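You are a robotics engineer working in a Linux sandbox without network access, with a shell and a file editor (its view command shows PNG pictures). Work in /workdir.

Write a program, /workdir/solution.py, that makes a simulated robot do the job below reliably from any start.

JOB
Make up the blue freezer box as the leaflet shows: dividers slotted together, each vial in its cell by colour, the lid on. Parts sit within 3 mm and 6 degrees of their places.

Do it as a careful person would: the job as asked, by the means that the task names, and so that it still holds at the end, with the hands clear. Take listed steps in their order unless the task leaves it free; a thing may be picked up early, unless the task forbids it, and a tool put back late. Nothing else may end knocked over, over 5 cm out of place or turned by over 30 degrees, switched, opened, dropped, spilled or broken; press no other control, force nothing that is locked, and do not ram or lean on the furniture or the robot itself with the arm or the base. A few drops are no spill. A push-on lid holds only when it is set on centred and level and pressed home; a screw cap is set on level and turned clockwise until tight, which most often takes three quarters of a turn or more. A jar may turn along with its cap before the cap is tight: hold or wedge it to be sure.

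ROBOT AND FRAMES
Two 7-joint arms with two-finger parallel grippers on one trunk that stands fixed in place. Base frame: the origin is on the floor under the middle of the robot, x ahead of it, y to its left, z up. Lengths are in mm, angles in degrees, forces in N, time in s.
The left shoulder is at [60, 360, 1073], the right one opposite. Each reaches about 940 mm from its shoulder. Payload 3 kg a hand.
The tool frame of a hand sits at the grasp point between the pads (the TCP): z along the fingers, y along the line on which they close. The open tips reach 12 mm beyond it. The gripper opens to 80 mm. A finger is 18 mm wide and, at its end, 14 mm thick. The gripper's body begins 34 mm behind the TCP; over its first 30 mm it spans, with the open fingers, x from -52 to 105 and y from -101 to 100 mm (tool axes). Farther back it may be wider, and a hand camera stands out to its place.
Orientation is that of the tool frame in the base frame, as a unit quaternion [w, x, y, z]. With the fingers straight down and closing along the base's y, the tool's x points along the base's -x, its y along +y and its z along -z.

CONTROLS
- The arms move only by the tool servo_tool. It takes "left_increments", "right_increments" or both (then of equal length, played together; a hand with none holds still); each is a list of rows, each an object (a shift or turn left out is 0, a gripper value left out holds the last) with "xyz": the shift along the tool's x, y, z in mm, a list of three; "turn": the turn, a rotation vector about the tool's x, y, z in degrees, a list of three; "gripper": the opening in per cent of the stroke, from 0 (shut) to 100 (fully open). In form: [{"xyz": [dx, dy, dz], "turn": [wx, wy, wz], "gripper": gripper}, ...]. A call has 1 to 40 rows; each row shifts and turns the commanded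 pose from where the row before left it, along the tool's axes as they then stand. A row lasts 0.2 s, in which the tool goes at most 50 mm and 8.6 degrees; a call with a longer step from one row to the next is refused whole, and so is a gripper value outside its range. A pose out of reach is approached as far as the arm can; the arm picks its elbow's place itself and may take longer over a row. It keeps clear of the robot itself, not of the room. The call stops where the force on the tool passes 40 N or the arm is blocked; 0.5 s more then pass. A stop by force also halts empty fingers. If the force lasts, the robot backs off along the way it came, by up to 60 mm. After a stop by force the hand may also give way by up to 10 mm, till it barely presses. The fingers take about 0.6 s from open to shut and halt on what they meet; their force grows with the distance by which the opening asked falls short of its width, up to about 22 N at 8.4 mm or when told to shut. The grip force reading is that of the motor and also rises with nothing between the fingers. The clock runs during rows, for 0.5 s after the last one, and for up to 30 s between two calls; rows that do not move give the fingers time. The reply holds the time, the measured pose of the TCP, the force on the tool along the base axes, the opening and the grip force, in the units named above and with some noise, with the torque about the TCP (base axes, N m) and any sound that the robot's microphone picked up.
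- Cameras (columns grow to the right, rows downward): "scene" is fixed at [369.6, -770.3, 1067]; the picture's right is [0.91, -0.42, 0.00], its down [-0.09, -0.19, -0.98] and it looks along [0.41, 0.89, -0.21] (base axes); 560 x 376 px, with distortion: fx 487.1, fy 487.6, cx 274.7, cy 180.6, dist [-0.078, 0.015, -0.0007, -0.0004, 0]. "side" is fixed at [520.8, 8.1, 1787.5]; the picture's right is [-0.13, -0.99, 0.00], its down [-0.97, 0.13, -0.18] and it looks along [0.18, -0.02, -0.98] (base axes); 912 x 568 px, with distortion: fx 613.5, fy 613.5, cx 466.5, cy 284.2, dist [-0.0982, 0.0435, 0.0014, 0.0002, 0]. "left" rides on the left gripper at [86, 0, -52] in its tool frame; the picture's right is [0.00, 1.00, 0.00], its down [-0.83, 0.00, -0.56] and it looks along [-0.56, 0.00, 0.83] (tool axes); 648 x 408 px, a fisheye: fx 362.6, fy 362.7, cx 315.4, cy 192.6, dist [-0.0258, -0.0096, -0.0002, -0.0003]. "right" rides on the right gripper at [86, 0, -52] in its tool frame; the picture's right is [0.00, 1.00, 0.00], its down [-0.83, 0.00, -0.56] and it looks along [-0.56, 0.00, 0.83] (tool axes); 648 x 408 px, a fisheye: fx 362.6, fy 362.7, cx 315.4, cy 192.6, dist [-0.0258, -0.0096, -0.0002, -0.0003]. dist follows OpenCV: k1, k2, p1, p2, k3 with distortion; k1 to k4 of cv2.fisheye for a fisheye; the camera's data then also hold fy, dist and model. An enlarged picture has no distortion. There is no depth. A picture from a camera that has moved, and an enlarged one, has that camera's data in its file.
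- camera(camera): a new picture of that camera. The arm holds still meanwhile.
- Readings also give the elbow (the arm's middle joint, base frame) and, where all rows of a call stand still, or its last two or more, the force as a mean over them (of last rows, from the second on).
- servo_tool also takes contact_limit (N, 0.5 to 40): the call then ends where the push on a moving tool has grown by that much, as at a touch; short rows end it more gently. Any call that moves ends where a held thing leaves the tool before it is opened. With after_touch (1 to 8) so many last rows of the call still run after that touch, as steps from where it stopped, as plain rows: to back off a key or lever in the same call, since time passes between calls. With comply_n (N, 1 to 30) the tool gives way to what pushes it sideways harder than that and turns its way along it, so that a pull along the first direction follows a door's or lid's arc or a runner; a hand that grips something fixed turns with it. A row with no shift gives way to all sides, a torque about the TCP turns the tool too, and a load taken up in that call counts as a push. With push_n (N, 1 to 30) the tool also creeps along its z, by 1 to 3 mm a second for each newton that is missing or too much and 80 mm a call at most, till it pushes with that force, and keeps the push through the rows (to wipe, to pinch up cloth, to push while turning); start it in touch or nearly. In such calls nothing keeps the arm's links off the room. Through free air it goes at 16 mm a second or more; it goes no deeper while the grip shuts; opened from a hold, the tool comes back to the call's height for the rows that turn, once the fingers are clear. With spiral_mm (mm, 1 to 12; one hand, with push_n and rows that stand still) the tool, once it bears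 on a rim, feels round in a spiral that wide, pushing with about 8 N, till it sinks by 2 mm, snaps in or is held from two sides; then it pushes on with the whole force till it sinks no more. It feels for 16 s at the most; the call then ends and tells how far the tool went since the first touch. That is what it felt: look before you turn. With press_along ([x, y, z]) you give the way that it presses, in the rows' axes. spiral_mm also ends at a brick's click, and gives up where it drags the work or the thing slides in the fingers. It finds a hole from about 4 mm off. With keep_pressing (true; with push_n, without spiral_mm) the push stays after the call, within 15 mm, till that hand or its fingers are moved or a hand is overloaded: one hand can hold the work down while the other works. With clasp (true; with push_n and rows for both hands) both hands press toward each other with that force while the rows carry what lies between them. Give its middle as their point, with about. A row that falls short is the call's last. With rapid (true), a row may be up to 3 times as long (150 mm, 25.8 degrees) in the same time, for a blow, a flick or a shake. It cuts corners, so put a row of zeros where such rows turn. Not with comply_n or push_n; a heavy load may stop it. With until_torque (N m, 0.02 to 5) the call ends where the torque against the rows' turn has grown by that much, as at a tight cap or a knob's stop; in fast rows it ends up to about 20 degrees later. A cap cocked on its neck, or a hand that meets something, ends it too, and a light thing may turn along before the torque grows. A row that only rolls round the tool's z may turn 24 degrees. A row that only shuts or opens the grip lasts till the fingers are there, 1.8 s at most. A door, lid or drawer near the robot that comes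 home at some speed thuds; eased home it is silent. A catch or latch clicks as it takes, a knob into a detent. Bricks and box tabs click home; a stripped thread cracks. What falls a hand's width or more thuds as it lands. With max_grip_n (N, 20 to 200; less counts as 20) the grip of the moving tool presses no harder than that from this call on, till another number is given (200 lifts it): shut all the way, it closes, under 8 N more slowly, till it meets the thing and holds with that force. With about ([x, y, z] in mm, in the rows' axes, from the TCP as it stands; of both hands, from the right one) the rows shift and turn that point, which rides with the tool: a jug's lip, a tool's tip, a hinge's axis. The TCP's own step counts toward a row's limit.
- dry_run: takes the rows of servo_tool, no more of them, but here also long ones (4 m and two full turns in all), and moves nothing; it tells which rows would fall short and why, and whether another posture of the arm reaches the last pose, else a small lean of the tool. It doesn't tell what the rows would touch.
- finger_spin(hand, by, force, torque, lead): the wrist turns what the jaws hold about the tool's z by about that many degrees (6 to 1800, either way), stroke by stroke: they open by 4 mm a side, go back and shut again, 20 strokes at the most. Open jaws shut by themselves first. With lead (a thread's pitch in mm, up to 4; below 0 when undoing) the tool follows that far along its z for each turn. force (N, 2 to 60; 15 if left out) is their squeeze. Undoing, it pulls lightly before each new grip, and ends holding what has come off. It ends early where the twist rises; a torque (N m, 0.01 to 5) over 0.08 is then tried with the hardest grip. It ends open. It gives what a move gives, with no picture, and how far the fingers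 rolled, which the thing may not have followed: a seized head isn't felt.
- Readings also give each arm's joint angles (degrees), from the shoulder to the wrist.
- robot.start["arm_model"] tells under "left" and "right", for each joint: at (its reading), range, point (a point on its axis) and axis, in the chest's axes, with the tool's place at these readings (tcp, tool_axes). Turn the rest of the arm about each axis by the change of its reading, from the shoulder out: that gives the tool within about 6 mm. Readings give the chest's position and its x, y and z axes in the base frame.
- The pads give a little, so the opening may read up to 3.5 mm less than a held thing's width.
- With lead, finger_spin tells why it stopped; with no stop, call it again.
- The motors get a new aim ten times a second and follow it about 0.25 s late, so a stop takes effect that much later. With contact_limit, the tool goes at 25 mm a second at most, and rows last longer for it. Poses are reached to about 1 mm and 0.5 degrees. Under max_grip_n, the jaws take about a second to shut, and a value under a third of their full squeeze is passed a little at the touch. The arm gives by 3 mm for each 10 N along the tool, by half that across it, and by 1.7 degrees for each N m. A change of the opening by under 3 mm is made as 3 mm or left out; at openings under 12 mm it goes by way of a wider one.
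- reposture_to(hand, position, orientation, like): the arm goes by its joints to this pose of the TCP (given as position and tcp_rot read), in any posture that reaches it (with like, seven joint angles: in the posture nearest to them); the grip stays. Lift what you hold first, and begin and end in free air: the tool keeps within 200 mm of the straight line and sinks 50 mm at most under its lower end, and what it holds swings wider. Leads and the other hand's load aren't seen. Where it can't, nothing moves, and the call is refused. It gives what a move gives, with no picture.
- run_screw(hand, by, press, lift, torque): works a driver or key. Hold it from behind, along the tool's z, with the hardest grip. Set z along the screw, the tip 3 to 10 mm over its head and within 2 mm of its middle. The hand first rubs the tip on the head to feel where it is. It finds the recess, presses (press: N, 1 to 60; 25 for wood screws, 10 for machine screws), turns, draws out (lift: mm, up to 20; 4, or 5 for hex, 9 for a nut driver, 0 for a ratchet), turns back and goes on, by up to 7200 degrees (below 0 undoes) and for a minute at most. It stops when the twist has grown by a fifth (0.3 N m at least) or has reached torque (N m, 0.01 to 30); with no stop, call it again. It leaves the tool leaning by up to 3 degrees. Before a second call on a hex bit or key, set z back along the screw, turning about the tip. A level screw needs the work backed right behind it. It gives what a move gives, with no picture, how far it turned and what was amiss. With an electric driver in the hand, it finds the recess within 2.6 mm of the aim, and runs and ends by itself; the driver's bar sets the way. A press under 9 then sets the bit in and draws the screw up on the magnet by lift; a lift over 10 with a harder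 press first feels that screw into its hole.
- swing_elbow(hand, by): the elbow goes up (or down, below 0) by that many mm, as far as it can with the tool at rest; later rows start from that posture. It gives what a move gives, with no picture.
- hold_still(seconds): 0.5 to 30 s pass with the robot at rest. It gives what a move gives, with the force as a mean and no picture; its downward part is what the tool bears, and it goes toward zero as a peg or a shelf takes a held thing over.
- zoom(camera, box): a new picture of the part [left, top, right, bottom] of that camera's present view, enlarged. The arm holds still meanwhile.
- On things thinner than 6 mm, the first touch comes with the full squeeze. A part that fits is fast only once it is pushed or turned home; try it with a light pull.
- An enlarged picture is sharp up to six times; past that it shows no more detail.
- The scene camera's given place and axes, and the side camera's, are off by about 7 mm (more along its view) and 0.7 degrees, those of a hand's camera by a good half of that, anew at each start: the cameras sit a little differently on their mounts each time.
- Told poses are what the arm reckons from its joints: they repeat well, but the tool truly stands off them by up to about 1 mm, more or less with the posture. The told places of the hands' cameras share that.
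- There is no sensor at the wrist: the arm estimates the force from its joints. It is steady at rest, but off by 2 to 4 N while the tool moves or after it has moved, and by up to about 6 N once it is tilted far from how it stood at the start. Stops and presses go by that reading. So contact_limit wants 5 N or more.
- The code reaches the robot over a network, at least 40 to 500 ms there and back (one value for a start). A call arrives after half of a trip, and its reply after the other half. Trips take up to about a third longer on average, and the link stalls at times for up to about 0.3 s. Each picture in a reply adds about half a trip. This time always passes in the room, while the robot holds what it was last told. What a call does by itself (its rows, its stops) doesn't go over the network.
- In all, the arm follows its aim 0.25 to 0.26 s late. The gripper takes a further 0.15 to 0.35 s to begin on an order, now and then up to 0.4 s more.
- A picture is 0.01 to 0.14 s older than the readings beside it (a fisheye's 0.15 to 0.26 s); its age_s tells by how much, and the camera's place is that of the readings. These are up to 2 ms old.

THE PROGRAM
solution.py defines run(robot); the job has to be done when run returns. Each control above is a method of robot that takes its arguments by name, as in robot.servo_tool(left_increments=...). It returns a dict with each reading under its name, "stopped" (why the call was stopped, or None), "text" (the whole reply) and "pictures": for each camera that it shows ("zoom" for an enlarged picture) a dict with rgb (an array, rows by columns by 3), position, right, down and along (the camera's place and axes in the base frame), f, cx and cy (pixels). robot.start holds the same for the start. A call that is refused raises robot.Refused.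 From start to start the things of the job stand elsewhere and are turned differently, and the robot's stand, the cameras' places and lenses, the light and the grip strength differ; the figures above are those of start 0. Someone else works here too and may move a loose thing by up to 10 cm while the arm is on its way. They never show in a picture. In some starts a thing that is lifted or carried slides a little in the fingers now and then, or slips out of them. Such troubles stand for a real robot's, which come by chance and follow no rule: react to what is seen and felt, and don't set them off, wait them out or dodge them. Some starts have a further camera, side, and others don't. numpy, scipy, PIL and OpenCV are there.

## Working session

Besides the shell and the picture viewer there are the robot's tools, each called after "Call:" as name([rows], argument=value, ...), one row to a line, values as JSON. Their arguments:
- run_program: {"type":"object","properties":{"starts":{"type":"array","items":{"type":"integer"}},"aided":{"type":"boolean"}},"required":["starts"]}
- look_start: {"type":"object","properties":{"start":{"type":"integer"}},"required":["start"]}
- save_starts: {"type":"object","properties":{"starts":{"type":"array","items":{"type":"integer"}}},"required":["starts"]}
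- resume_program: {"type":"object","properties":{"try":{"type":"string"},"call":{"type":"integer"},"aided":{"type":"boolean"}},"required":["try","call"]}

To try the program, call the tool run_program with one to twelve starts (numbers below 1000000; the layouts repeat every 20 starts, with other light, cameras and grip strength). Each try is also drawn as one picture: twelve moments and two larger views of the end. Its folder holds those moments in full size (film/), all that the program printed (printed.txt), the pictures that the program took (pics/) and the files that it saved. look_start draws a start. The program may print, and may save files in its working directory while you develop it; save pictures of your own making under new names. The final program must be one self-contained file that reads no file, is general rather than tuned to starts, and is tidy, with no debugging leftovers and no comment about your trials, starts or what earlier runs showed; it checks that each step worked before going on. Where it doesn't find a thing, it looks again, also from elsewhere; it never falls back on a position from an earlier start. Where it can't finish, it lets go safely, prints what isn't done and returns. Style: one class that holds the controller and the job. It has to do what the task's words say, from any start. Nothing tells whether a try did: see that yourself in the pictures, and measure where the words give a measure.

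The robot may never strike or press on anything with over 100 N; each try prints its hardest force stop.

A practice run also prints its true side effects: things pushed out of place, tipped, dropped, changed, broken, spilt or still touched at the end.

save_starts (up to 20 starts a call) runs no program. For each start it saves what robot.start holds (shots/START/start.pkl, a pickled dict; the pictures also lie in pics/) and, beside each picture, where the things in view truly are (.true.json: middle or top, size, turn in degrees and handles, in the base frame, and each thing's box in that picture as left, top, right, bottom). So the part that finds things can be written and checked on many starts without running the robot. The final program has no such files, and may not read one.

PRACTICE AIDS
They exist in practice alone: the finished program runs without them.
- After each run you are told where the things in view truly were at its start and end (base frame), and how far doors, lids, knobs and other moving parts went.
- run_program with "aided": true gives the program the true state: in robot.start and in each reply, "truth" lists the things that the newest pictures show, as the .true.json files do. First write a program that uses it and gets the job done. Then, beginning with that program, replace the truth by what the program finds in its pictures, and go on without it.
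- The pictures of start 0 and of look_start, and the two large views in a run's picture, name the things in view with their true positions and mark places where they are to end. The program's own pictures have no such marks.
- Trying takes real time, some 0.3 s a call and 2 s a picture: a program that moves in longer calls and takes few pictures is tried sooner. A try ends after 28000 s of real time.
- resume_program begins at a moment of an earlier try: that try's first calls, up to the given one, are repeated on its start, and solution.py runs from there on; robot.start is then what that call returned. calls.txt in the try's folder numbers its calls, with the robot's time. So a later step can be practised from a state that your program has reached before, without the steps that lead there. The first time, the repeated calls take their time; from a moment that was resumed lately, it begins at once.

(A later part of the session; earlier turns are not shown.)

```bash
cd /workdir && ls && wc -l src/*.py && cat build.sh && cat src/a_core.py
```

```text
build.sh
dev
pics
runs
shots
solution.py
src
src_v1
start0
  835 src/a_core.py
  935 src/b_job.py
  100 src/z_dev.py
 1870 total
#!/bin/bash
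cd /workdir
if [ "$1" = final ]; then cat src/a_core.py src/b_job.py > solution.py; else cat src/a_core.py src/b_job.py src/z_dev.py $1 > solution.py; fi
python3 -c "import ast;ast.parse(open('/workdir/solution.py').read())"; wc -l solution.py
"""Make up the blue freezer box: long dividers, short dividers, vials, lid.

Every part has a small edge model that is fitted to the pictures of the hand
cameras. Over the box, the carrying hand and the free hand both look at the
part and the box, so each part is aimed by where it truly hangs in the fingers.
Lengths are in mm, angles in degrees; a pose is a 4 x 4 matrix in the base frame.
"""
import collections
import functools
import itertools
import math
from types import SimpleNamespace

import cv2
import numpy as np
from numpy.linalg import inv, norm
from scipy.optimize import least_squares
from scipy.spatial.transform import Rotation

HANDS = ("left", "right")
OTHER = {"left": "right", "right": "left"}


# ---------------------------------------------------------------- frames

def frame(position=(0, 0, 0), turn=(0, 0, 0)):
    pose = np.eye(4)
    pose[:3, :3] = cv2.Rodrigues(np.radians(np.asarray(turn, float)))[0]
    pose[:3, 3] = position
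    return pose


def spin(angle):
    return frame(turn=(0, 0, angle))


def raised(pose, height):
    return frame((0, 0, height)) @ pose


def moved(pose, points):
    return np.asarray(points, float) @ pose[:3, :3].T + pose[:3, 3]


def turn_of(pose):
    return Rotation.from_matrix(pose[:3, :3]).as_rotvec(degrees=True)


def share_of(step, share):
    return frame(step[:3, 3] * share, turn_of(step) * share)


def yaw_of(pose):
    return math.degrees(math.atan2(pose[1, 0], pose[0, 0]))


def lean_of(pose):
    return math.degrees(math.acos(np.clip(pose[2, 2], -1, 1)))


def level(pose):
    return frame(pose[:3, 3], (0, 0, yaw_of(pose)))


def along(axis, position):
    """A pose whose z is the axis and whose y is level."""
    lean = math.degrees(math.atan2(math.hypot(axis[0], axis[1]), axis[2]))
    heading = math.degrees(math.atan2(axis[1], axis[0]))
    return frame(position, (0, 0, heading)) @ frame(turn=(0, lean, 0))


# ---------------------------------------------------------------- the kit
# A thing's x is its length, its z is up and its origin lies in its underside
# (the box's on its inner floor).

PITCH = 22.5
BOX_INSIDE = (56.05, 33.55)
BOX_FLOOR = 22.0
BOX_SHOULDER = 16.0
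BOX_RIM = 30.0
BOARD_TOP = 10.0
DIVIDER_HEIGHT = 40.0
DIVIDER_THICKNESS = 2.5
VIAL_HEIGHT = 62.0
VIAL_RADIUS = 8.0
CAP_HEIGHT = 14.0
CAP_RADIUS = 8.65
LID_HEIGHT = 52.0
HANDLE_TOP = 66.0

# The leaflet's view from above, as cells to the right of and beyond the middle one.
PATTERN = {(0, 0): "green", (-1, 1): "red", (1, 1): "purple", (-2, 0): "yellow",
           (2, 0): "yellow", (-1, -1): "purple", (1, -1): "red"}
HOLDERS = (("long divider", 0, 32), ("long divider", 0, 70),
           ("short divider", 45, -50), ("short divider", -45, -50),
           ("short divider", 45, -10), ("short divider", -45, -10))
HUES = {"red": (-30, 15), "yellow": (34, 72), "green": (118, 185),
        "purple": (241, 305), "blue": (202, 237)}


def pieces(lines, longest=9.0):
    """Cuts lines into short pieces, as an array n x 2 x 3."""
    out = []
    for start, end in np.asarray(lines, float):
        marks = np.linspace(start, end, 1 + math.ceil(norm(end - start) / longest))
        out += zip(marks[:-1], marks[1:])
    return np.array(out).reshape(-1, 2, 3)


def outline(half_x, half_y, z, x=0, y=0, corner=3):
    a, b = half_x - corner, half_y - corner
    return ([[(x - a, y + s * half_y, z), (x + a, y + s * half_y, z)] for s in (-1, 1)]
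            + [[(x + s * half_x, y - b, z), (x + s * half_x, y + b, z)] for s in (-1, 1)])


def uprights(half_x, half_y, low, high):
    return [[(x, y, low), (x, y, high)] for x in (-half_x, half_x) for y in (-half_y, half_y)]


def cuboid(half_x, half_y, low, high, x=0, y=0):
    return [(x - half_x, y - half_y, low), (x + half_x, y + half_y, high)]


def walls(half_x, half_y, high):
    """Four solids from the box's inner walls out to these half sizes."""
    x, y = BOX_INSIDE
    return ([cuboid(half_x, (half_y - y) / 2, 0, high, 0, s * (half_y + y) / 2) for s in (-1, 1)]
            + [cuboid((half_x - x) / 2, half_y, 0, high, s * (half_x + x) / 2) for s in (-1, 1)])


def shape(lines, solids, middle, rough=(), clear=(), longest=9.0):
    """Rough lines serve the search only; clear solids hide nothing."""
    every = np.array(list(solids) + list(clear), float)
    return SimpleNamespace(
        edges=pieces(lines, longest), rough=pieces(rough), middle=np.array([0, 0, middle], float),
        opaque=np.array(solids, float), solids=every,
        corners=np.array(list(itertools.product(*zip(every[:, 0].min(0), every[:, 1].max(0))))))


def divider_shape(half, slots, slots_up):
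    def z(height):
        return height if slots_up else DIVIDER_HEIGHT - height

    thick = DIVIDER_THICKNESS / 2
    ends = [-half] + [s + side for s in slots for side in (-1.65, 1.65)] + [half]
    flat = [((-half + 2, z(0)), (half - 2, z(0)))]
    solids = [cuboid(half, thick, *sorted((z(0), z(19.5))))]
    for left, right in zip(ends[::2], ends[1::2]):
        flat.append(((left + 2, z(40)), (right - 2, z(40))))
        flat += [((x, z(2 if abs(x) == half else 21)), (x, z(36.5))) for x in (left, right)]
        solids.append(cuboid((right - left) / 2, thick, *sorted((z(19.5), z(40))),
                             (left + right) / 2))
    lines = [[(x, y, height) for x, height in line] for line in flat for y in (-thick, thick)]
    return shape(lines, solids, 30)


def kit_shapes():
    holders = [(60 if kind == "long divider" else 37.5, 6, x, y) for kind, x, y in HOLDERS]
    return {
        "box": shape(
            outline(58.25, 35.75, BOX_RIM) + outline(*BOX_INSIDE, BOX_RIM)
            + outline(55.25, 32.75, BOX_RIM - 0.8) + outline(61.5, 39, BOX_SHOULDER - 0.2),
            walls(58.25, 35.75, BOX_RIM) + walls(61.5, 39, BOX_SHOULDER - 0.2)
            + walls(75.75, 55.6, 6) + [cuboid(75.75, 55.6, -BOX_FLOOR, -1)],
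            BOX_RIM, rough=outline(75.75, 55.6, 6) + outline(62, 39.5, 6)),
        "long divider": divider_shape(54.7, PITCH * np.arange(-1.5, 2), True),
        "short divider": divider_shape(32.2, PITCH * np.arange(-0.5, 1), False),
        "vial": shape([], [cuboid(7.5, 7.5, 0, VIAL_HEIGHT)], VIAL_HEIGHT - CAP_HEIGHT / 2),
        "lid": shape(
            outline(61.5, 39, LID_HEIGHT) + outline(61.5, 39, 0) + uprights(61.5, 39, 3, 49)
            + 2 * (outline(21.6, 5.6, HANDLE_TOP - 0.4, corner=1.5)
                   + outline(21.6, 5.6, LID_HEIGHT + 0.4, corner=1.5)
                   + uprights(21.6, 5.6, LID_HEIGHT + 2, HANDLE_TOP - 2)),
            [cuboid(21.6, 5.6, LID_HEIGHT, HANDLE_TOP - 0.4)], 59,
            clear=[cuboid(61.5, 39, 0, LID_HEIGHT)]),
        "divider board": shape(
            outline(95, 90, BOARD_TOP)
            + [line for a, b, x, y in holders for line in outline(a, b, 22, x, y)],
            [cuboid(95, 90, 0, BOARD_TOP)] + [cuboid(a, b, 0, 22, x, y) for a, b, x, y in holders],
            BOARD_TOP, longest=15),
        "vial board": shape(
            outline(85, 100, BOARD_TOP) + outline(76, 33, 30, 0, -47),
            [cuboid(85, 100, 0, BOARD_TOP), cuboid(76, 33, 0, 30, 0, -47)], BOARD_TOP, longest=15),
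        "leaflet": shape(outline(210, 148.5, 0), [cuboid(210, 148.5, -10, 0)], 0, longest=25),
    }


SHAPES = kit_shapes()
DIVIDERS = ("long divider", "short divider")
PARTS = DIVIDERS + ("vial", "lid")


def thing(kind, pose, colour=None):
    return SimpleNamespace(kind=kind, pose=pose, colour=colour, shape=SHAPES[kind])


def without(items, *apart):
    return [item for item in items if all(item is not other for other in apart)]


def name_of(item):
    return f"{item.colour} vial" if item.kind == "vial" else item.kind


def twins_of(kind):
    """The turns after which a part looks the same."""
    return [spin(angle) for angle in range(0, 360, 15 if kind == "vial" else 180)]


def middle_of(item):
    return moved(item.pose, item.shape.middle)


def vial_edges(eye):
    """The outline of a vial as it shows from a point in its own frame."""
    heading, away = math.atan2(eye[1], eye[0]), math.hypot(eye[0], eye[1])
    neck = VIAL_HEIGHT - CAP_HEIGHT

    def point(radius, angle, z):
        return radius * math.cos(heading + angle), radius * math.sin(heading + angle), z

    lines = []
    for radius, low, high in ((VIAL_RADIUS, 1.5, neck), (CAP_RADIUS, neck, VIAL_HEIGHT)):
        side = math.acos(min(1.0, radius / away))
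        top = high - 1
        if high == neck and eye[2] > neck:
            top -= 3.5 * (eye[2] - neck) / away
        if top > low + 3:
            lines += [[point(radius, s * side, low + 1), point(radius, s * side, top)]
                      for s in (-1, 1)]
    for radius, z, whole in ((VIAL_RADIUS, 0, eye[2] < 0), (CAP_RADIUS, neck, False),
                             (CAP_RADIUS, VIAL_HEIGHT, eye[2] > VIAL_HEIGHT)):
        if z == 0 and away < 0.25 * eye[2]:
            continue
        angles = np.radians(np.arange(-180, 181, 30) if whole else np.arange(-75, 76, 30))
        lines += [[point(1.02 * radius, a, z), point(1.02 * radius, b, z)]
                  for a, b in zip(angles[:-1], angles[1:])]
    return pieces(lines, 7.0)


# ---------------------------------------------------------------- the hand
# In the tool frame.

STROKE = 80.0
PLAY = 10.0
FINGERS_DOWN = frame(turn=(0, 180, 0))
PAD_CORNERS = [(-9, 0, 9), (-6, 0, 12), (6, 0, 12), (9, 0, 9)]
CAMERA = frame((86, 0, -52), (0, -34.2, 0)) @ spin(90)


def finger_solids(opening):
    parts = ((9, 0, 14, -5.5, 9), (6, 0, 14, 9, 12), (9.5, 8, 18, -9, -5.5),
             (10, 10, 21.5, -15, -9), (11, 10, 25.5, -36, -15))
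    return [cuboid(x, (outer - inner) / 2, low, high, 0, s * (opening + inner + outer) / 2)
            for x, inner, outer, low, high in parts for s in (-1, 1)]


PALM_SOLIDS = [cuboid(17, 101, -40, -34), cuboid(23, 101, -128, -40), cuboid(44, 44, -210, -105),
               cuboid(12, 17, -84, -46, -42), cuboid(5, 16, -85, -49, 93),
               cuboid(12, 16, -78, -58, 93), cuboid(19, 16, -73, -65, 92),
               cuboid(25, 6, -100, -72, 50)]
HAND_BALLS = np.array([(0, y, z, 36) for y in (-75, -25, 25, 75) for z in (-60, -103)]
                      + [(0, y, -12, 24) for y in (-42, -14, 14, 42)]
                      + [(85, 0, -68, 30), (-35, 0, -65, 30), (45, 0, -88, 22), (0, 0, -150, 50)])
LINK_RADIUS = 62.0
FOREARM_BULGE = (40, 55, 60)


def surface_points(solids, spacing):
    points = []
    for low, high in np.asarray(solids, float):
        axes = [np.linspace(a, b, 1 + math.ceil((b - a) / spacing)) for a, b in zip(low, high)]
        grid = np.stack(np.meshgrid(*axes), -1).reshape(-1, 3)
        points.append(grid[((grid == low) | (grid == high)).any(1)])
    return np.vstack(points)


PALM_POINTS = surface_points(PALM_SOLIDS, 11.0)
SHUT_FINGER_POINTS = surface_points(finger_solids(0.01), 4.0)


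@functools.cache
def hand_points(*openings):
    return np.vstack([PALM_POINTS] + [SHUT_FINGER_POINTS + np.sign(SHUT_FINGER_POINTS)
                                      * (0, opening / 2, 0) for opening in openings])


def hand_solids(opening):
    return np.array(finger_solids(opening) + PALM_SOLIDS)


def beyond(over):
    return (norm(np.maximum(over, 0), axis=-1) + np.minimum(over.max(-1), 0)).min(1)


def outside(points, solids):
    return beyond(np.maximum(solids[:, 0] - points[:, None], points[:, None] - solids[:, 1]))


def distances(points, item):
    """How far each point lies outside of the thing; below zero inside."""
    local = moved(inv(item.pose), points)
    if item.kind != "vial":
        return outside(local, item.shape.solids)
    return beyond(np.stack([np.hypot(local[:, 0], local[:, 1]) - CAP_RADIUS,
                            np.abs(local[:, 2] - VIAL_HEIGHT / 2) - VIAL_HEIGHT / 2], -1)[:, None])


def clearance(points, things, bench, radii=0.0, enough=15.0):
    """The least distance from balls at the points to the things and the bench, up to enough."""
    radii = np.broadcast_to(radii, len(points))
    least, reach = min(enough, (points[:, 2] - radii).min() - bench), enough + radii.max()
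    for item in things:
        corners = moved(item.pose, item.shape.corners)
        near = ((points > corners.min(0) - reach) & (points < corners.max(0) + reach)).all(1)
        if near.any():
            least = min(least, (distances(points[near], item) - radii[near]).min())
    return least


def grasp_at(place, depth, tilt, width, cost, pinch=False, askew=0):
    """A hold whose pads, tilted in their plane, reach that deep below the place's x-y plane.

    For more reach the pads may come askew: they turn the part to themselves as they shut.
    """
    tool = frame(turn=(0, tilt, 0)) @ FINGERS_DOWN
    tips = -moved(tool, PAD_CORNERS)[:, 2].min()
    return SimpleNamespace(pose=place @ raised(tool, tips - depth), width=width, pinch=pinch,
                           askew=frame(turn=(askew, 0, 0)), cost=cost + abs(tilt) / 60 + abs(askew))


def divider_grasps(kind):
    """By its faces from any edge, or, to take it up when it lies flat, pinched by two edges."""
    half = SHAPES[kind].solids[0, 1, 0]
    tabs = PITCH * np.arange(-(half // PITCH), half // PITCH + 1)
    tops = [(frame((x, 0, DIVIDER_HEIGHT)), abs(x) / 15) for x in tabs]
    rims = tops + [(frame((x, 0, 0), (0, 180, 0)), 5 + abs(x) / 15) for x in tabs]
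    rims += [(frame((s * half, 0, DIVIDER_HEIGHT / 2), (0, s * 90, 0)), 5) for s in (-1, 1)]
    spans = [(x, DIVIDER_HEIGHT / 2, 0, DIVIDER_HEIGHT) for x in tabs]
    spans += [(0, z, 90, 2 * half) for z in (10, 20, 30) if 2 * half + PLAY < STROKE]
    return ([grasp_at(rim, 12, tilt, DIVIDER_THICKNESS, cost)
             for rim, cost in rims for tilt in range(-60, 61, 15)]
            + [grasp_at(rim, 12, tilt, DIVIDER_THICKNESS, cost, askew=askew)
               for rim, cost in tops for tilt in range(-30, 31, 15) for askew in (-8, -4, 4, 8)]
            + [grasp_at(frame((x, 0, z), (90, 0, 0)) @ spin(turn + flip), DIVIDER_THICKNESS / 2,
                        tilt, width, 7 + abs(tilt) / 8, pinch=True)
               for x, z, turn, width in spans for flip in (0, 180)
               for tilt in (-24, -12, 0, 12, 24)])


def vial_grasps():
    """Round the cap from above, or from one side, so that the pads clear what it lies on."""
    cap = frame(SHAPES["vial"].middle)
    return ([grasp_at(cap, 7.5, tilt, 2 * CAP_RADIUS, 0) for tilt in range(-45, 46, 15)]
            + [grasp_at(frame((0, 0, z), (0, s * 90, 0)), 5.2, -s * tilt, 2 * radius, cost)
               for z, radius, cost in ((cap[2, 3], CAP_RADIUS, 1), (35, VIAL_RADIUS, 2),
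                                       (18, VIAL_RADIUS, 3))
< truncated lines 377-527 >
...    (1.3, 10), (0.9, 5), (0.9, 1)):
        score = -0.01 * (steps ** 2).sum(1)
        count = sum(len(gain) for gain, _ in scans)
        for gain, strength in scans:
            wide, width = strength.copy(), strength.shape[1]
            for k in range(1, min(width, int(5 * blur))):
                fade = math.exp(-0.5 * (0.5 * k / blur) ** 2)
                wide[:, k:] = np.maximum(wide[:, k:], fade * strength[:, :-k])
                wide[:, :-k] = np.maximum(wide[:, :-k], fade * strength[:, k:])
            wide[:, [0, -1]] = 0
            index = np.clip(np.rint(2 * steps @ gain.T).astype(int) + width // 2, 0, width - 1)
            score += wide[np.arange(len(gain)), index].sum(1) / count
        best = steps[np.argsort(-score)[:keep]]
        jitter = random.normal(0, 1, (4000 // keep, keep, 6)) * np.minimum(0.7 * blur / swing, 0.4)
        steps = np.vstack([best, (best + jitter * random.random((4000 // keep, keep, 1)))
                           .reshape(-1, 6)])
    item.pose = nudged(item, best[0] * spread)


def match(view, item, others, reach):
    """The image edge that lies nearest to each visible piece."""
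    edges = visible_edges(view, item, others)
    if not len(edges):
        return None
    found = scan(view, moved(item.pose, edges), reach)
    pick = (found.strength * np.exp(-2 * (found.offsets / reach) ** 2)).argmax(1)
    rows = np.arange(len(edges))
    offset = found.exact[rows, pick].clip(-reach, reach)
    pixels = project(view, moved(item.pose, edges.mean(1))) + found.normal * offset[:, None]
    return SimpleNamespace(view=view, edges=edges, normal=found.normal, offset=offset,
                           pixels=pixels, strength=found.strength[rows, pick])


def fit(views, item, things, spread):
    """Fits the thing's pose to the views and tells the share of its edges that show there.

    The spread is how far it may be off along and about its own axes.
    """
    spread = np.asarray(spread, float)
    others = without(things, item)
    start = item.pose
    search(views, item, others, spread)
    search(views, item, others, np.minimum(spread, 0.5 + spread / 4))
    for reach in (3, 2, 2, 2):
        matches = [m for m in (match(view, item, others, reach) for view in views) if m]
        if not matches:
            return 0.0
        gain = np.vstack([np.einsum("ni,nik->nk", m.normal, slopes(m.view, item, m.edges))
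                          for m in matches])
        offset = np.concatenate([m.offset for m in matches])
        strength = np.concatenate([m.strength for m in matches])
        gone = inv(start) @ item.pose
        gone = np.r_[moved(gone, item.shape.middle) - item.shape.middle, turn_of(gone)]
        step, hold = np.zeros(6), (2 / spread) ** 2
        for _ in range(4):
            weight = strength / (1 + ((offset - gain @ step) / 0.7) ** 2)
            step = np.linalg.solve(gain.T * weight @ gain + np.diag(hold),
                                   gain.T @ (weight * offset) - hold * gone)
        item.pose = nudged(item, step)
    agree = np.minimum(2 * strength, 1) * np.exp(-0.5 * (offset - gain @ step) ** 2)
    return agree.sum() / max(len(agree), 12)


def calibration(sightings, box):
    """The box's pose, each camera's seat on its hand and each hand's offset from its readings.

    They best explain the sightings: for each hand, views with the box's pose as seen in them.
    """
    middle = frame(SHAPES["box"].middle)

    def unpack(guess):
        hands = dict(zip(HANDS, guess[4:].reshape(2, 3, 3)))
        return (level(box) @ frame(guess[:3], (0, 0, guess[3])),
                {hand: frame(*hands[hand][:2]) for hand in HANDS},
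                {hand: hands[hand][2] for hand in HANDS})

    def errors(guess):
        pose, mounts, offsets = unpack(guess)
        out = [guess[4:] / np.tile((3, 3, 7, 0.3, 0.3, 0.3, 0.8, 0.8, 0.5), 2)]
        for hand in HANDS:
            for view, seen in sightings[hand]:
                camera = frame(offsets[hand]) @ remounted(view, mounts[hand])
                due, found = inv(camera) @ pose @ middle, inv(view.pose) @ seen @ middle
                out += [(due - found)[:3, 3] / (0.4, 0.4, 0.8),
                        turn_of(due @ inv(found)) / (0.4, 0.4, 0.15)]
        return np.concatenate(out)

    return unpack(least_squares(errors, np.zeros(22), loss="soft_l1", f_scale=1.5).x)


def has_hue(hue, colour):
    low, high = HUES[colour]
    return (hue - low) % 360 < high - low


def colour_mask(rgb, colour):
    hue, saturation, value = cv2.split(cv2.cvtColor(
        cv2.GaussianBlur(rgb, (0, 0), 0.8).astype(np.float32) / 255, cv2.COLOR_RGB2HSV))
    strong = (saturation > 0.66) & (value > 0.1)
    if colour != "blue":
        strong |= saturation * value > 0.38
    return strong & has_hue(hue, colour)


def tinted(views, item, others):
    """Whether a vial's cap or the lid's handle has its colour in a view that sees it."""
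    point, votes = middle_of(item)[None], []
    for view in views:
        pixel = project(view, point)
        if inside(view, pixel)[0] and not hidden(view, point, others)[0]:
            grid = np.mgrid[-1:1:7j, -1:1:7j].T * 4 * view.focal / norm(point - view.pose[:3, 3])
            hue, saturation, _ = cv2.split(cv2.cvtColor(
                sample(view.rgb, pixel + grid).astype(np.float32) / 255, cv2.COLOR_RGB2HSV))
            votes.append((has_hue(hue, item.colour) & (saturation > 0.35)).mean() > 0.3)
    return any(votes) or not votes


def blobs(view, colour):
    """Patches of a colour, each with its outline, its ray and its solid angle."""
    mask = cv2.morphologyEx(colour_mask(view.rgb, colour).astype(np.uint8), cv2.MORPH_OPEN,
                            np.ones((3, 3), np.uint8))
    out = []
    for contour in cv2.findContours(mask, cv2.RETR_EXTERNAL, cv2.CHAIN_APPROX_NONE)[0]:
        moments = cv2.moments(cv2.convexHull(contour))
        if moments["m00"] >= 12:
            centre = np.array([moments["m10"], moments["m01"]]) / moments["m00"]
            ray, right, below = rays(view, centre + np.array([(0, 0), (1, 0), (0, 1)]))
            area = (moments["m00"] + len(contour) / 2) * norm(np.cross(right - ray, below - ray))
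            out.append(SimpleNamespace(view=view, contour=contour[:, 0], ray=ray, area=area))
    return out


def spots(views, colour, areas, miss):
    """Places where patches of a colour and of a size in square mm agree between views."""
    patches = [patch for view in views for patch in blobs(view, colour)]

    def crossing(group):
        across = [np.eye(3) - np.outer(p.ray, p.ray) for p in group]
        return np.linalg.solve(sum(across) + 1e-9 * np.eye(3),
                               sum(a @ p.view.pose[:3, 3] for a, p in zip(across, group)))

    def error(patch, point):
        way = point - patch.view.pose[:3, 3]
        sized = way @ patch.ray > 0 and areas[0] < patch.area * (way @ way) < areas[1]
        return norm(np.cross(way, patch.ray)) if sized else np.inf

    found = []
    for pair in itertools.combinations(patches, 2):
        if pair[0].view is pair[1].view or pair[0].ray @ pair[1].ray > 0.99:
            continue
        point = crossing(pair)
        if max(error(patch, point) for patch in pair) < miss:
            nearest = [min((p for p in patches if p.view is view), default=None,
                           key=lambda p: error(p, point)) for view in views]
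            group = [p for p in nearest if p and error(p, point) < 1.5 * miss]
            point = crossing(group)
            found.append(SimpleNamespace(point=point, patches=group, rank=sum(
                max(0.0, 1 - error(p, point) / (3 * miss)) for p in group)))
    return sorted(found, key=lambda spot: -spot.rank)


def distinct(found):
    """Drops the spots that rest on patches which better spots have used."""
    used, out = set(), []
    for spot in found:
        if sum(id(patch) not in used for patch in spot.patches) >= 2:
            used.update(map(id, spot.patches))
            out.append(spot)
    return out


def long_way(spot):
    """The heading of the longer side of a spot's outline seen from above."""
    sides = []
    for patch in spot.patches:
        flat = on_plane(patch.view, patch.contour, spot.point[2])[:, :2].astype(np.float32)
        _, (width, height), angle = cv2.minAreaRect(flat)
        sides.append(np.exp(2j * math.radians(angle if width > height else angle + 90)))
    return math.degrees(np.angle(sum(sides))) / 2


def warmth(rgb):
    return (rgb[..., 0] - rgb[..., 2]) / (rgb[..., 0] + rgb[..., 2] + 40) / 0.08


def coolness(rgb):
    return -warmth(rgb)


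def whiteness(rgb):
    white = rgb.min(-1) / np.percentile(rgb.min(-1), 97)
    return np.maximum(white, 0.75) / 0.1


def brightness(rgb):
    return np.log(rgb.min(-1) + 20) / 0.12


def face_guesses(views, half, feature, start, reach, count):
    """Poses of a rectangle that has more of the feature than its margin all round.

    They lie within the reach of the start: shifts in x, y and z, and turns about z, y and x.
    """
    scale = math.sqrt(min(half))
    rim = pieces(outline(*half, 0), max(half) / 2.5).mean(1)
    outward = np.sign(rim) * (np.abs(rim) > np.r_[half, 1] - 1e-6)
    bands = np.stack([rim + outward * scale * width for width in (-0.53, -1.57, 0.53, 1.57)])
    maps = [feature(cv2.GaussianBlur(view.rgb.astype(np.float32), (0, 0), 1.2)) for view in views]

    def turns(trials):
        return Rotation.from_euler("ZYX", trials[..., 3:], degrees=True).as_matrix() @ start[:3, :3]

    def score(trials):
        points = (np.einsum("nij,bkj->nbki", turns(trials), bands)
                  + trials[:, None, None, :3] + start[:3, 3])
        total = 0
        for view, values in zip(views, maps):
            pixels = project(view, points)
            column, row = np.moveaxis(np.rint(pixels).clip(0, view.size - 1).astype(int), -1, 0)
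            value = values[row, column]
            total += ((value[:, :2] - value[:, 2:]).clip(-1, 1).mean(1)
                      * inside(view, pixels).all(1)).mean(1)
        return total

    random = np.random.default_rng(0)
    trials = random.uniform(-1, 1, (1000 * np.count_nonzero(reach) ** 2 + 8000, 6)) * reach
    cell = np.r_[np.full(3, 1.7 * scale), 20]
    step = np.minimum(np.r_[np.full(3, 1.1 * scale), 7, 10, 20], reach)
    for keep in (600, 400, 200, 100, 100):
        scores = np.concatenate([score(part) for part in np.array_split(trials, 30)])
        trials = trials[np.argsort(-scores)[:8 * keep]]
        firsts = np.unique(np.rint(trials[:, :4] / cell), axis=0, return_index=True)[1]
        best = trials[np.sort(firsts)[:keep]]
        trials = np.vstack([best] + [best + random.normal(0, step, best.shape) for _ in range(12)])
        step = 0.7 * step
    guesses = []
    for trial in best:
        if all(norm((trial - other)[:4] / cell) > 1.2 for other in guesses):
            guesses.append(trial)
    return [frame(start[:3, 3] + trial[:3], turn_of(turns(trial))) for trial in guesses[:count]]


# ---------------------------------------------------------------- the arm

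def make_arm(model, chest):
    axes = np.array(model["axis"], float)
    tool = np.eye(4)
    u, _, vt = np.linalg.svd(np.array(model["tool_axes"]).T)
    tool[:3, :3], tool[:3, 3] = u @ vt, model["tcp"]
    return SimpleNamespace(
        at=np.array(model["at"]), limits=np.array(model["range"]), chest=chest, tool=tool,
        points=np.array(model["point"], float), axes=axes / norm(axes, axis=1, keepdims=True))


def forward(arm, joints):
    """The tool's pose and each joint's point and axis."""
    pose, points, axes = arm.chest, [], []
    for point, axis, angle in zip(arm.points, arm.axes, joints - arm.at):
        points.append(moved(pose, point))
        axes.append(pose[:3, :3] @ axis)
        link = frame(turn=axis * angle)
        link[:3, 3] = point - link[:3, :3] @ point
        pose = pose @ link
    return pose @ arm.tool, np.array(points), np.array(axes)


def stretch(arm, tool):
    """About how far the wrist is from the shoulder at this pose of the tool."""
    way = moved(arm.chest, arm.points[0]) - (tool[:3, 3] - 207 * tool[:3, 2])
    lengthwise = way @ tool[:3, 2]
    return math.hypot(lengthwise, norm(way - lengthwise * tool[:3, 2]) - 88)


def inverse(arm, tool):
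    """Joint angles with the elbow up and room to each limit, or None."""
    way = tool[:3, 3] - moved(arm.chest, arm.points[0])
    heading = math.degrees(math.atan2(way[1], way[0])) * arm.axes[0, 2]
    rest = np.array([heading, 20, 0, 110, 0, 50, 0.0])
    pull = np.array([0.3, 0.05, 1, 0.05, 0.3, 0.05, 0]) ** 2
    low, high = arm.limits[:, 0] + 8, arm.limits[:, 1] - 8
    low[3] = 36
    joints = rest.copy()
    pose, _, axes = forward(arm, joints)
    joints[6] = math.degrees(math.atan2(np.cross(pose[:3, 1], tool[:3, 1]) @ axes[6],
                                        pose[:3, 1] @ tool[:3, 1]))
    for count in range(45):
        pose, points, axes = forward(arm, joints)
        error = np.r_[(tool[:3, 3] - pose[:3, 3]) / 300,
                      cv2.Rodrigues(tool[:3, :3] @ pose[:3, :3].T)[0].ravel()]
        if count > 14 and norm(error) < 5e-4:
            middle = arm.limits[6].mean()
            joints[6] = (joints[6] - middle + 180) % 360 - 180 + middle
            return joints if low[6] < joints[6] < high[6] else None
        gain = np.vstack([np.cross(axes, pose[:3, 3] - points).T / 300, axes.T])
        weight = pull * (0.02 if count < 14 else 0)
        step = np.linalg.solve(gain.T @ gain + np.diag(weight + 5e-4),
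                               gain.T @ error + weight * np.radians(rest - joints))
        joints += np.degrees(step) * min(1, 0.4 / (np.abs(step).max() + 1e-9))
        joints[:6] = joints[:6].clip(low[:6], high[:6])
    return None


def arm_balls(arm, joints):
    """The centres and radii of balls that wrap the arm and the hand."""
    tool, points, axes = forward(arm, joints)
    forearm = np.linspace(points[3], points[4], 7)
    links = np.vstack([np.linspace(points[0], points[3], 4), forearm,
                       forearm[-3:] - np.outer(FOREARM_BULGE, axes[5]),
                       np.linspace(points[4], points[6], 3)])
    return (np.vstack([links, moved(tool, HAND_BALLS[:, :3])]),
            np.r_[np.full(len(links), LINK_RADIUS), HAND_BALLS[:, 3]])


def links_of(balls):
    centres, radii = balls
    return centres[radii == LINK_RADIUS], radii[radii == LINK_RADIUS]


def gap_between(one, other):
    return (norm(one[0][:, None] - other[0], axis=-1) - one[1][:, None] - other[1]).min()


def aiming(target, distance, heading, slant, roll=0):
    """The tool pose whose camera looks at the target, slant degrees off straight down."""
    tool = (spin(heading) @ frame(turn=(0, 34.2 - slant, 0)) @ FINGERS_DOWN
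            @ frame(turn=roll * CAMERA[:3, 2]))
    camera = tool @ CAMERA
    return frame(target - distance * camera[:3, 2] - camera[:3, 3]) @ tool
```

```bash
cd /workdir && sed -n 372,532p src/a_core.py
```

```text
GRASPS = {kind: usable(kind, grasps) for kind, grasps in zip(
    PARTS, [*map(divider_grasps, DIVIDERS), vial_grasps(), lid_grasps()])}


# ---------------------------------------------------------------- pictures

def make_view(picture):
    told = np.eye(4)
    u, _, vt = np.linalg.svd(np.array([picture["right"], picture["down"], picture["along"]]).T)
    told[:3, :3], told[:3, 3] = u @ vt, picture["position"]
    rgb = np.ascontiguousarray(picture["rgb"][..., :3])
    return SimpleNamespace(
        rgb=rgb, told=told, pose=told, hands=[],
        tones=cv2.GaussianBlur(np.sqrt(rgb.astype(np.float32) + 8), (0, 0), 0.7),
        focal=np.array([picture["f"], picture.get("fy", picture["f"])]),
        centre=np.array([picture["cx"], picture["cy"]]), size=np.array(rgb.shape[1::-1]),
        fisheye=picture["dist"] if picture.get("model") == "fisheye" else None)


def remounted(view, mount):
    """The pose of a hand's view, corrected for how its camera truly sits."""
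    return view.camera @ mount @ inv(view.camera) @ view.told


def fisheye_gain(view, angle):
    return 1 + sum(k * angle ** (2 * n + 2) for n, k in enumerate(view.fisheye))


def project(view, points):
    local = (np.asarray(points, float) - view.pose[:3, 3]) @ view.pose[:3, :3]
    if view.fisheye is None:
        scale = 1 / np.maximum(local[..., 2], 1.0)
    else:
        off = np.hypot(local[..., 0], local[..., 1]) + 1e-9
        angle = np.minimum(np.arctan2(off, local[..., 2]), 1.5)
        scale = angle * fisheye_gain(view, angle) / off
    return view.centre + view.focal * local[..., :2] * scale[..., None]


def rays(view, pixels):
    flat = (np.asarray(pixels, float) - view.centre) / view.focal
    off = norm(flat, axis=-1, keepdims=True) + 1e-9
    angle = np.arctan(off)
    if view.fisheye is not None:
        for _ in range(8):
            angle = off / fisheye_gain(view, angle)
    return np.concatenate([flat / off * np.sin(angle), np.cos(angle)], -1) @ view.pose[:3, :3].T


def on_plane(view, pixels, height):
    way = rays(view, pixels)
    return view.pose[:3, 3] + way * (height - view.pose[2, 3]) / np.minimum(way[..., 2:], -0.05)


def inside(view, pixels, margin=2):
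    return ((pixels >= margin) & (pixels < view.size - margin)).all(-1)


def sample(image, pixels):
    grid = pixels.reshape(-1, pixels.shape[-2], 2).astype(np.float32)
    out = cv2.remap(image, grid[..., 0], grid[..., 1], cv2.INTER_CUBIC,
                    borderMode=cv2.BORDER_REPLICATE)
    return out.reshape(pixels.shape[:-1] + image.shape[2:])


def hidden(view, points, things):
    """Which points have a thing or a hand between them and the camera."""
    out = np.zeros(len(points), bool)
    for pose, solids in [(item.pose, item.shape.opaque) for item in things] + view.hands:
        back = inv(pose)
        start = moved(back, points)[:, None]
        way = moved(back, view.pose[:3, 3]) - start + 1e-9
        way *= 1 - 25 / norm(way, axis=-1, keepdims=True)
        a, b = (solids[:, 0] + 0.12 - start) / way, (solids[:, 1] - 0.12 - start) / way
        enter, leave = np.minimum(a, b).max(-1), np.maximum(a, b).min(-1)
        out |= ((enter < leave) & (leave > 0) & (enter < 1)).any(1)
    return out


def visible_edges(view, item, others, rough=False):
    if item.kind == "vial":
        edges = vial_edges(moved(inv(item.pose), view.pose[:3, 3]))
    else:
        edges = np.vstack([item.shape.edges, item.shape.rough]) if rough else item.shape.edges
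        others = others + [item]
    ends = moved(item.pose, edges)
    pixels = project(view, ends)
    keep = inside(view, pixels).all(1) & (norm(pixels[:, 1] - pixels[:, 0], axis=1) > 2)
    return edges[keep & ~hidden(view, ends.reshape(-1, 3), others).reshape(-1, 2).any(1)]


def scan(view, ends, reach):
    """Looks across each piece for image edges, up to reach pixels to both sides."""
    shares = np.linspace(0.06, 0.94, 8)[:, None]
    line = project(view, ends[:, :1] + (ends[:, 1:] - ends[:, :1]) * shares)
    normal = (line[:, -1] - line[:, 0])[:, ::-1] * (-1, 1)
    normal /= norm(normal, axis=1, keepdims=True) + 1e-9
    offsets = 0.5 * np.arange(-2 * math.ceil(reach) - 2, 2 * math.ceil(reach) + 3)
    tones = sample(view.tones, line[:, :, None] + normal[:, None, None] * offsets[:, None]).mean(1)
    slope = norm(tones[:, 2:] - tones[:, :-2], axis=-1)
    before, at, after = slope[:, :-2], slope[:, 1:-1], slope[:, 2:]
    strength = np.where((at > before) & (at >= after), at ** 2 / (at ** 2 + 0.3 ** 2), 0)
    strength *= 0.7 + 0.3 * np.minimum(at / 2, 1)
    exact = offsets[2:-2] + 0.25 * (before - after) / np.minimum(before - 2 * at + after, -1e-6)
    return SimpleNamespace(normal=normal, offsets=offsets[2:-2], exact=exact, strength=strength)


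def nudged(item, step):
    middle = item.shape.middle
    return item.pose @ frame(middle + step[:3], step[3:]) @ frame(-middle)


def slopes(view, item, edges):
    """Pixels that each piece moves for a unit step of the thing, as an array n x 2 x 6."""
    points = edges.mean(1)
    here = project(view, moved(item.pose, points))
    return np.stack([project(view, moved(nudged(item, step), points)) - here
                     for step in 0.1 * np.eye(6)], -1) / 0.1


def search(views, item, others, spread):
    """Shifts the thing, within the spread, to where most of its edges meet image edges."""
    scans = []
    for view in views:
        edges = visible_edges(view, item, others, rough=True)
        if len(edges):
            gain = slopes(view, item, edges) * spread
            reach = min(90.0, 3 + 1.2 * np.percentile(norm(gain, axis=(1, 2)), 80))
            found = scan(view, moved(item.pose, edges), reach)
            scans.append((np.einsum("ni,nik->nk", found.normal, gain), found.strength))
    if not scans:
        return
    swing = np.maximum(np.sqrt((np.vstack([gain for gain, _ in scans]) ** 2).mean(0)), 0.5)
    random = np.random.default_rng(0)
    steps = np.vstack([np.zeros(6), random.normal(0, 0.5, (12000, 6))])
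    for blur, keep in ((max(2.0, swing.max() / 8), 60), (max(1.5, swing.max() / 16), 25),
                       (1.3, 10), (0.9, 5), (0.9, 1)):
        score = -0.01 * (steps ** 2).sum(1)
        count = sum(len(gain) for gain, _ in scans)
        for gain, strength in scans:
            wide, width = strength.copy(), strength.shape[1]
            for k in range(1, min(width, int(5 * blur))):
                fade = math.exp(-0.5 * (0.5 * k / blur) ** 2)
                wide[:, k:] = np.maximum(wide[:, k:], fade * strength[:, :-k])
                wide[:, :-k] = np.maximum(wide[:, :-k], fade * strength[:, k:])
            wide[:, [0, -1]] = 0
            index = np.clip(np.rint(2 * steps @ gain.T).astype(int) + width // 2, 0, width - 1)
            score += wide[np.arange(len(gain)), index].sum(1) / count
        best = steps[np.argsort(-score)[:keep]]
        jitter = random.normal(0, 1, (4000 // keep, keep, 6)) * np.minimum(0.7 * blur / swing, 0.4)
        steps = np.vstack([best, (best + jitter * random.random((4000 // keep, keep, 1)))
                           .reshape(-1, 6)])
    item.pose = nudged(item, best[0] * spread)


def match(view, item, others, reach):
    """The image edge that lies nearest to each visible piece."""
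    edges = visible_edges(view, item, others)
    if not len(edges):
        return None
    found = scan(view, moved(item.pose, edges), reach)
```

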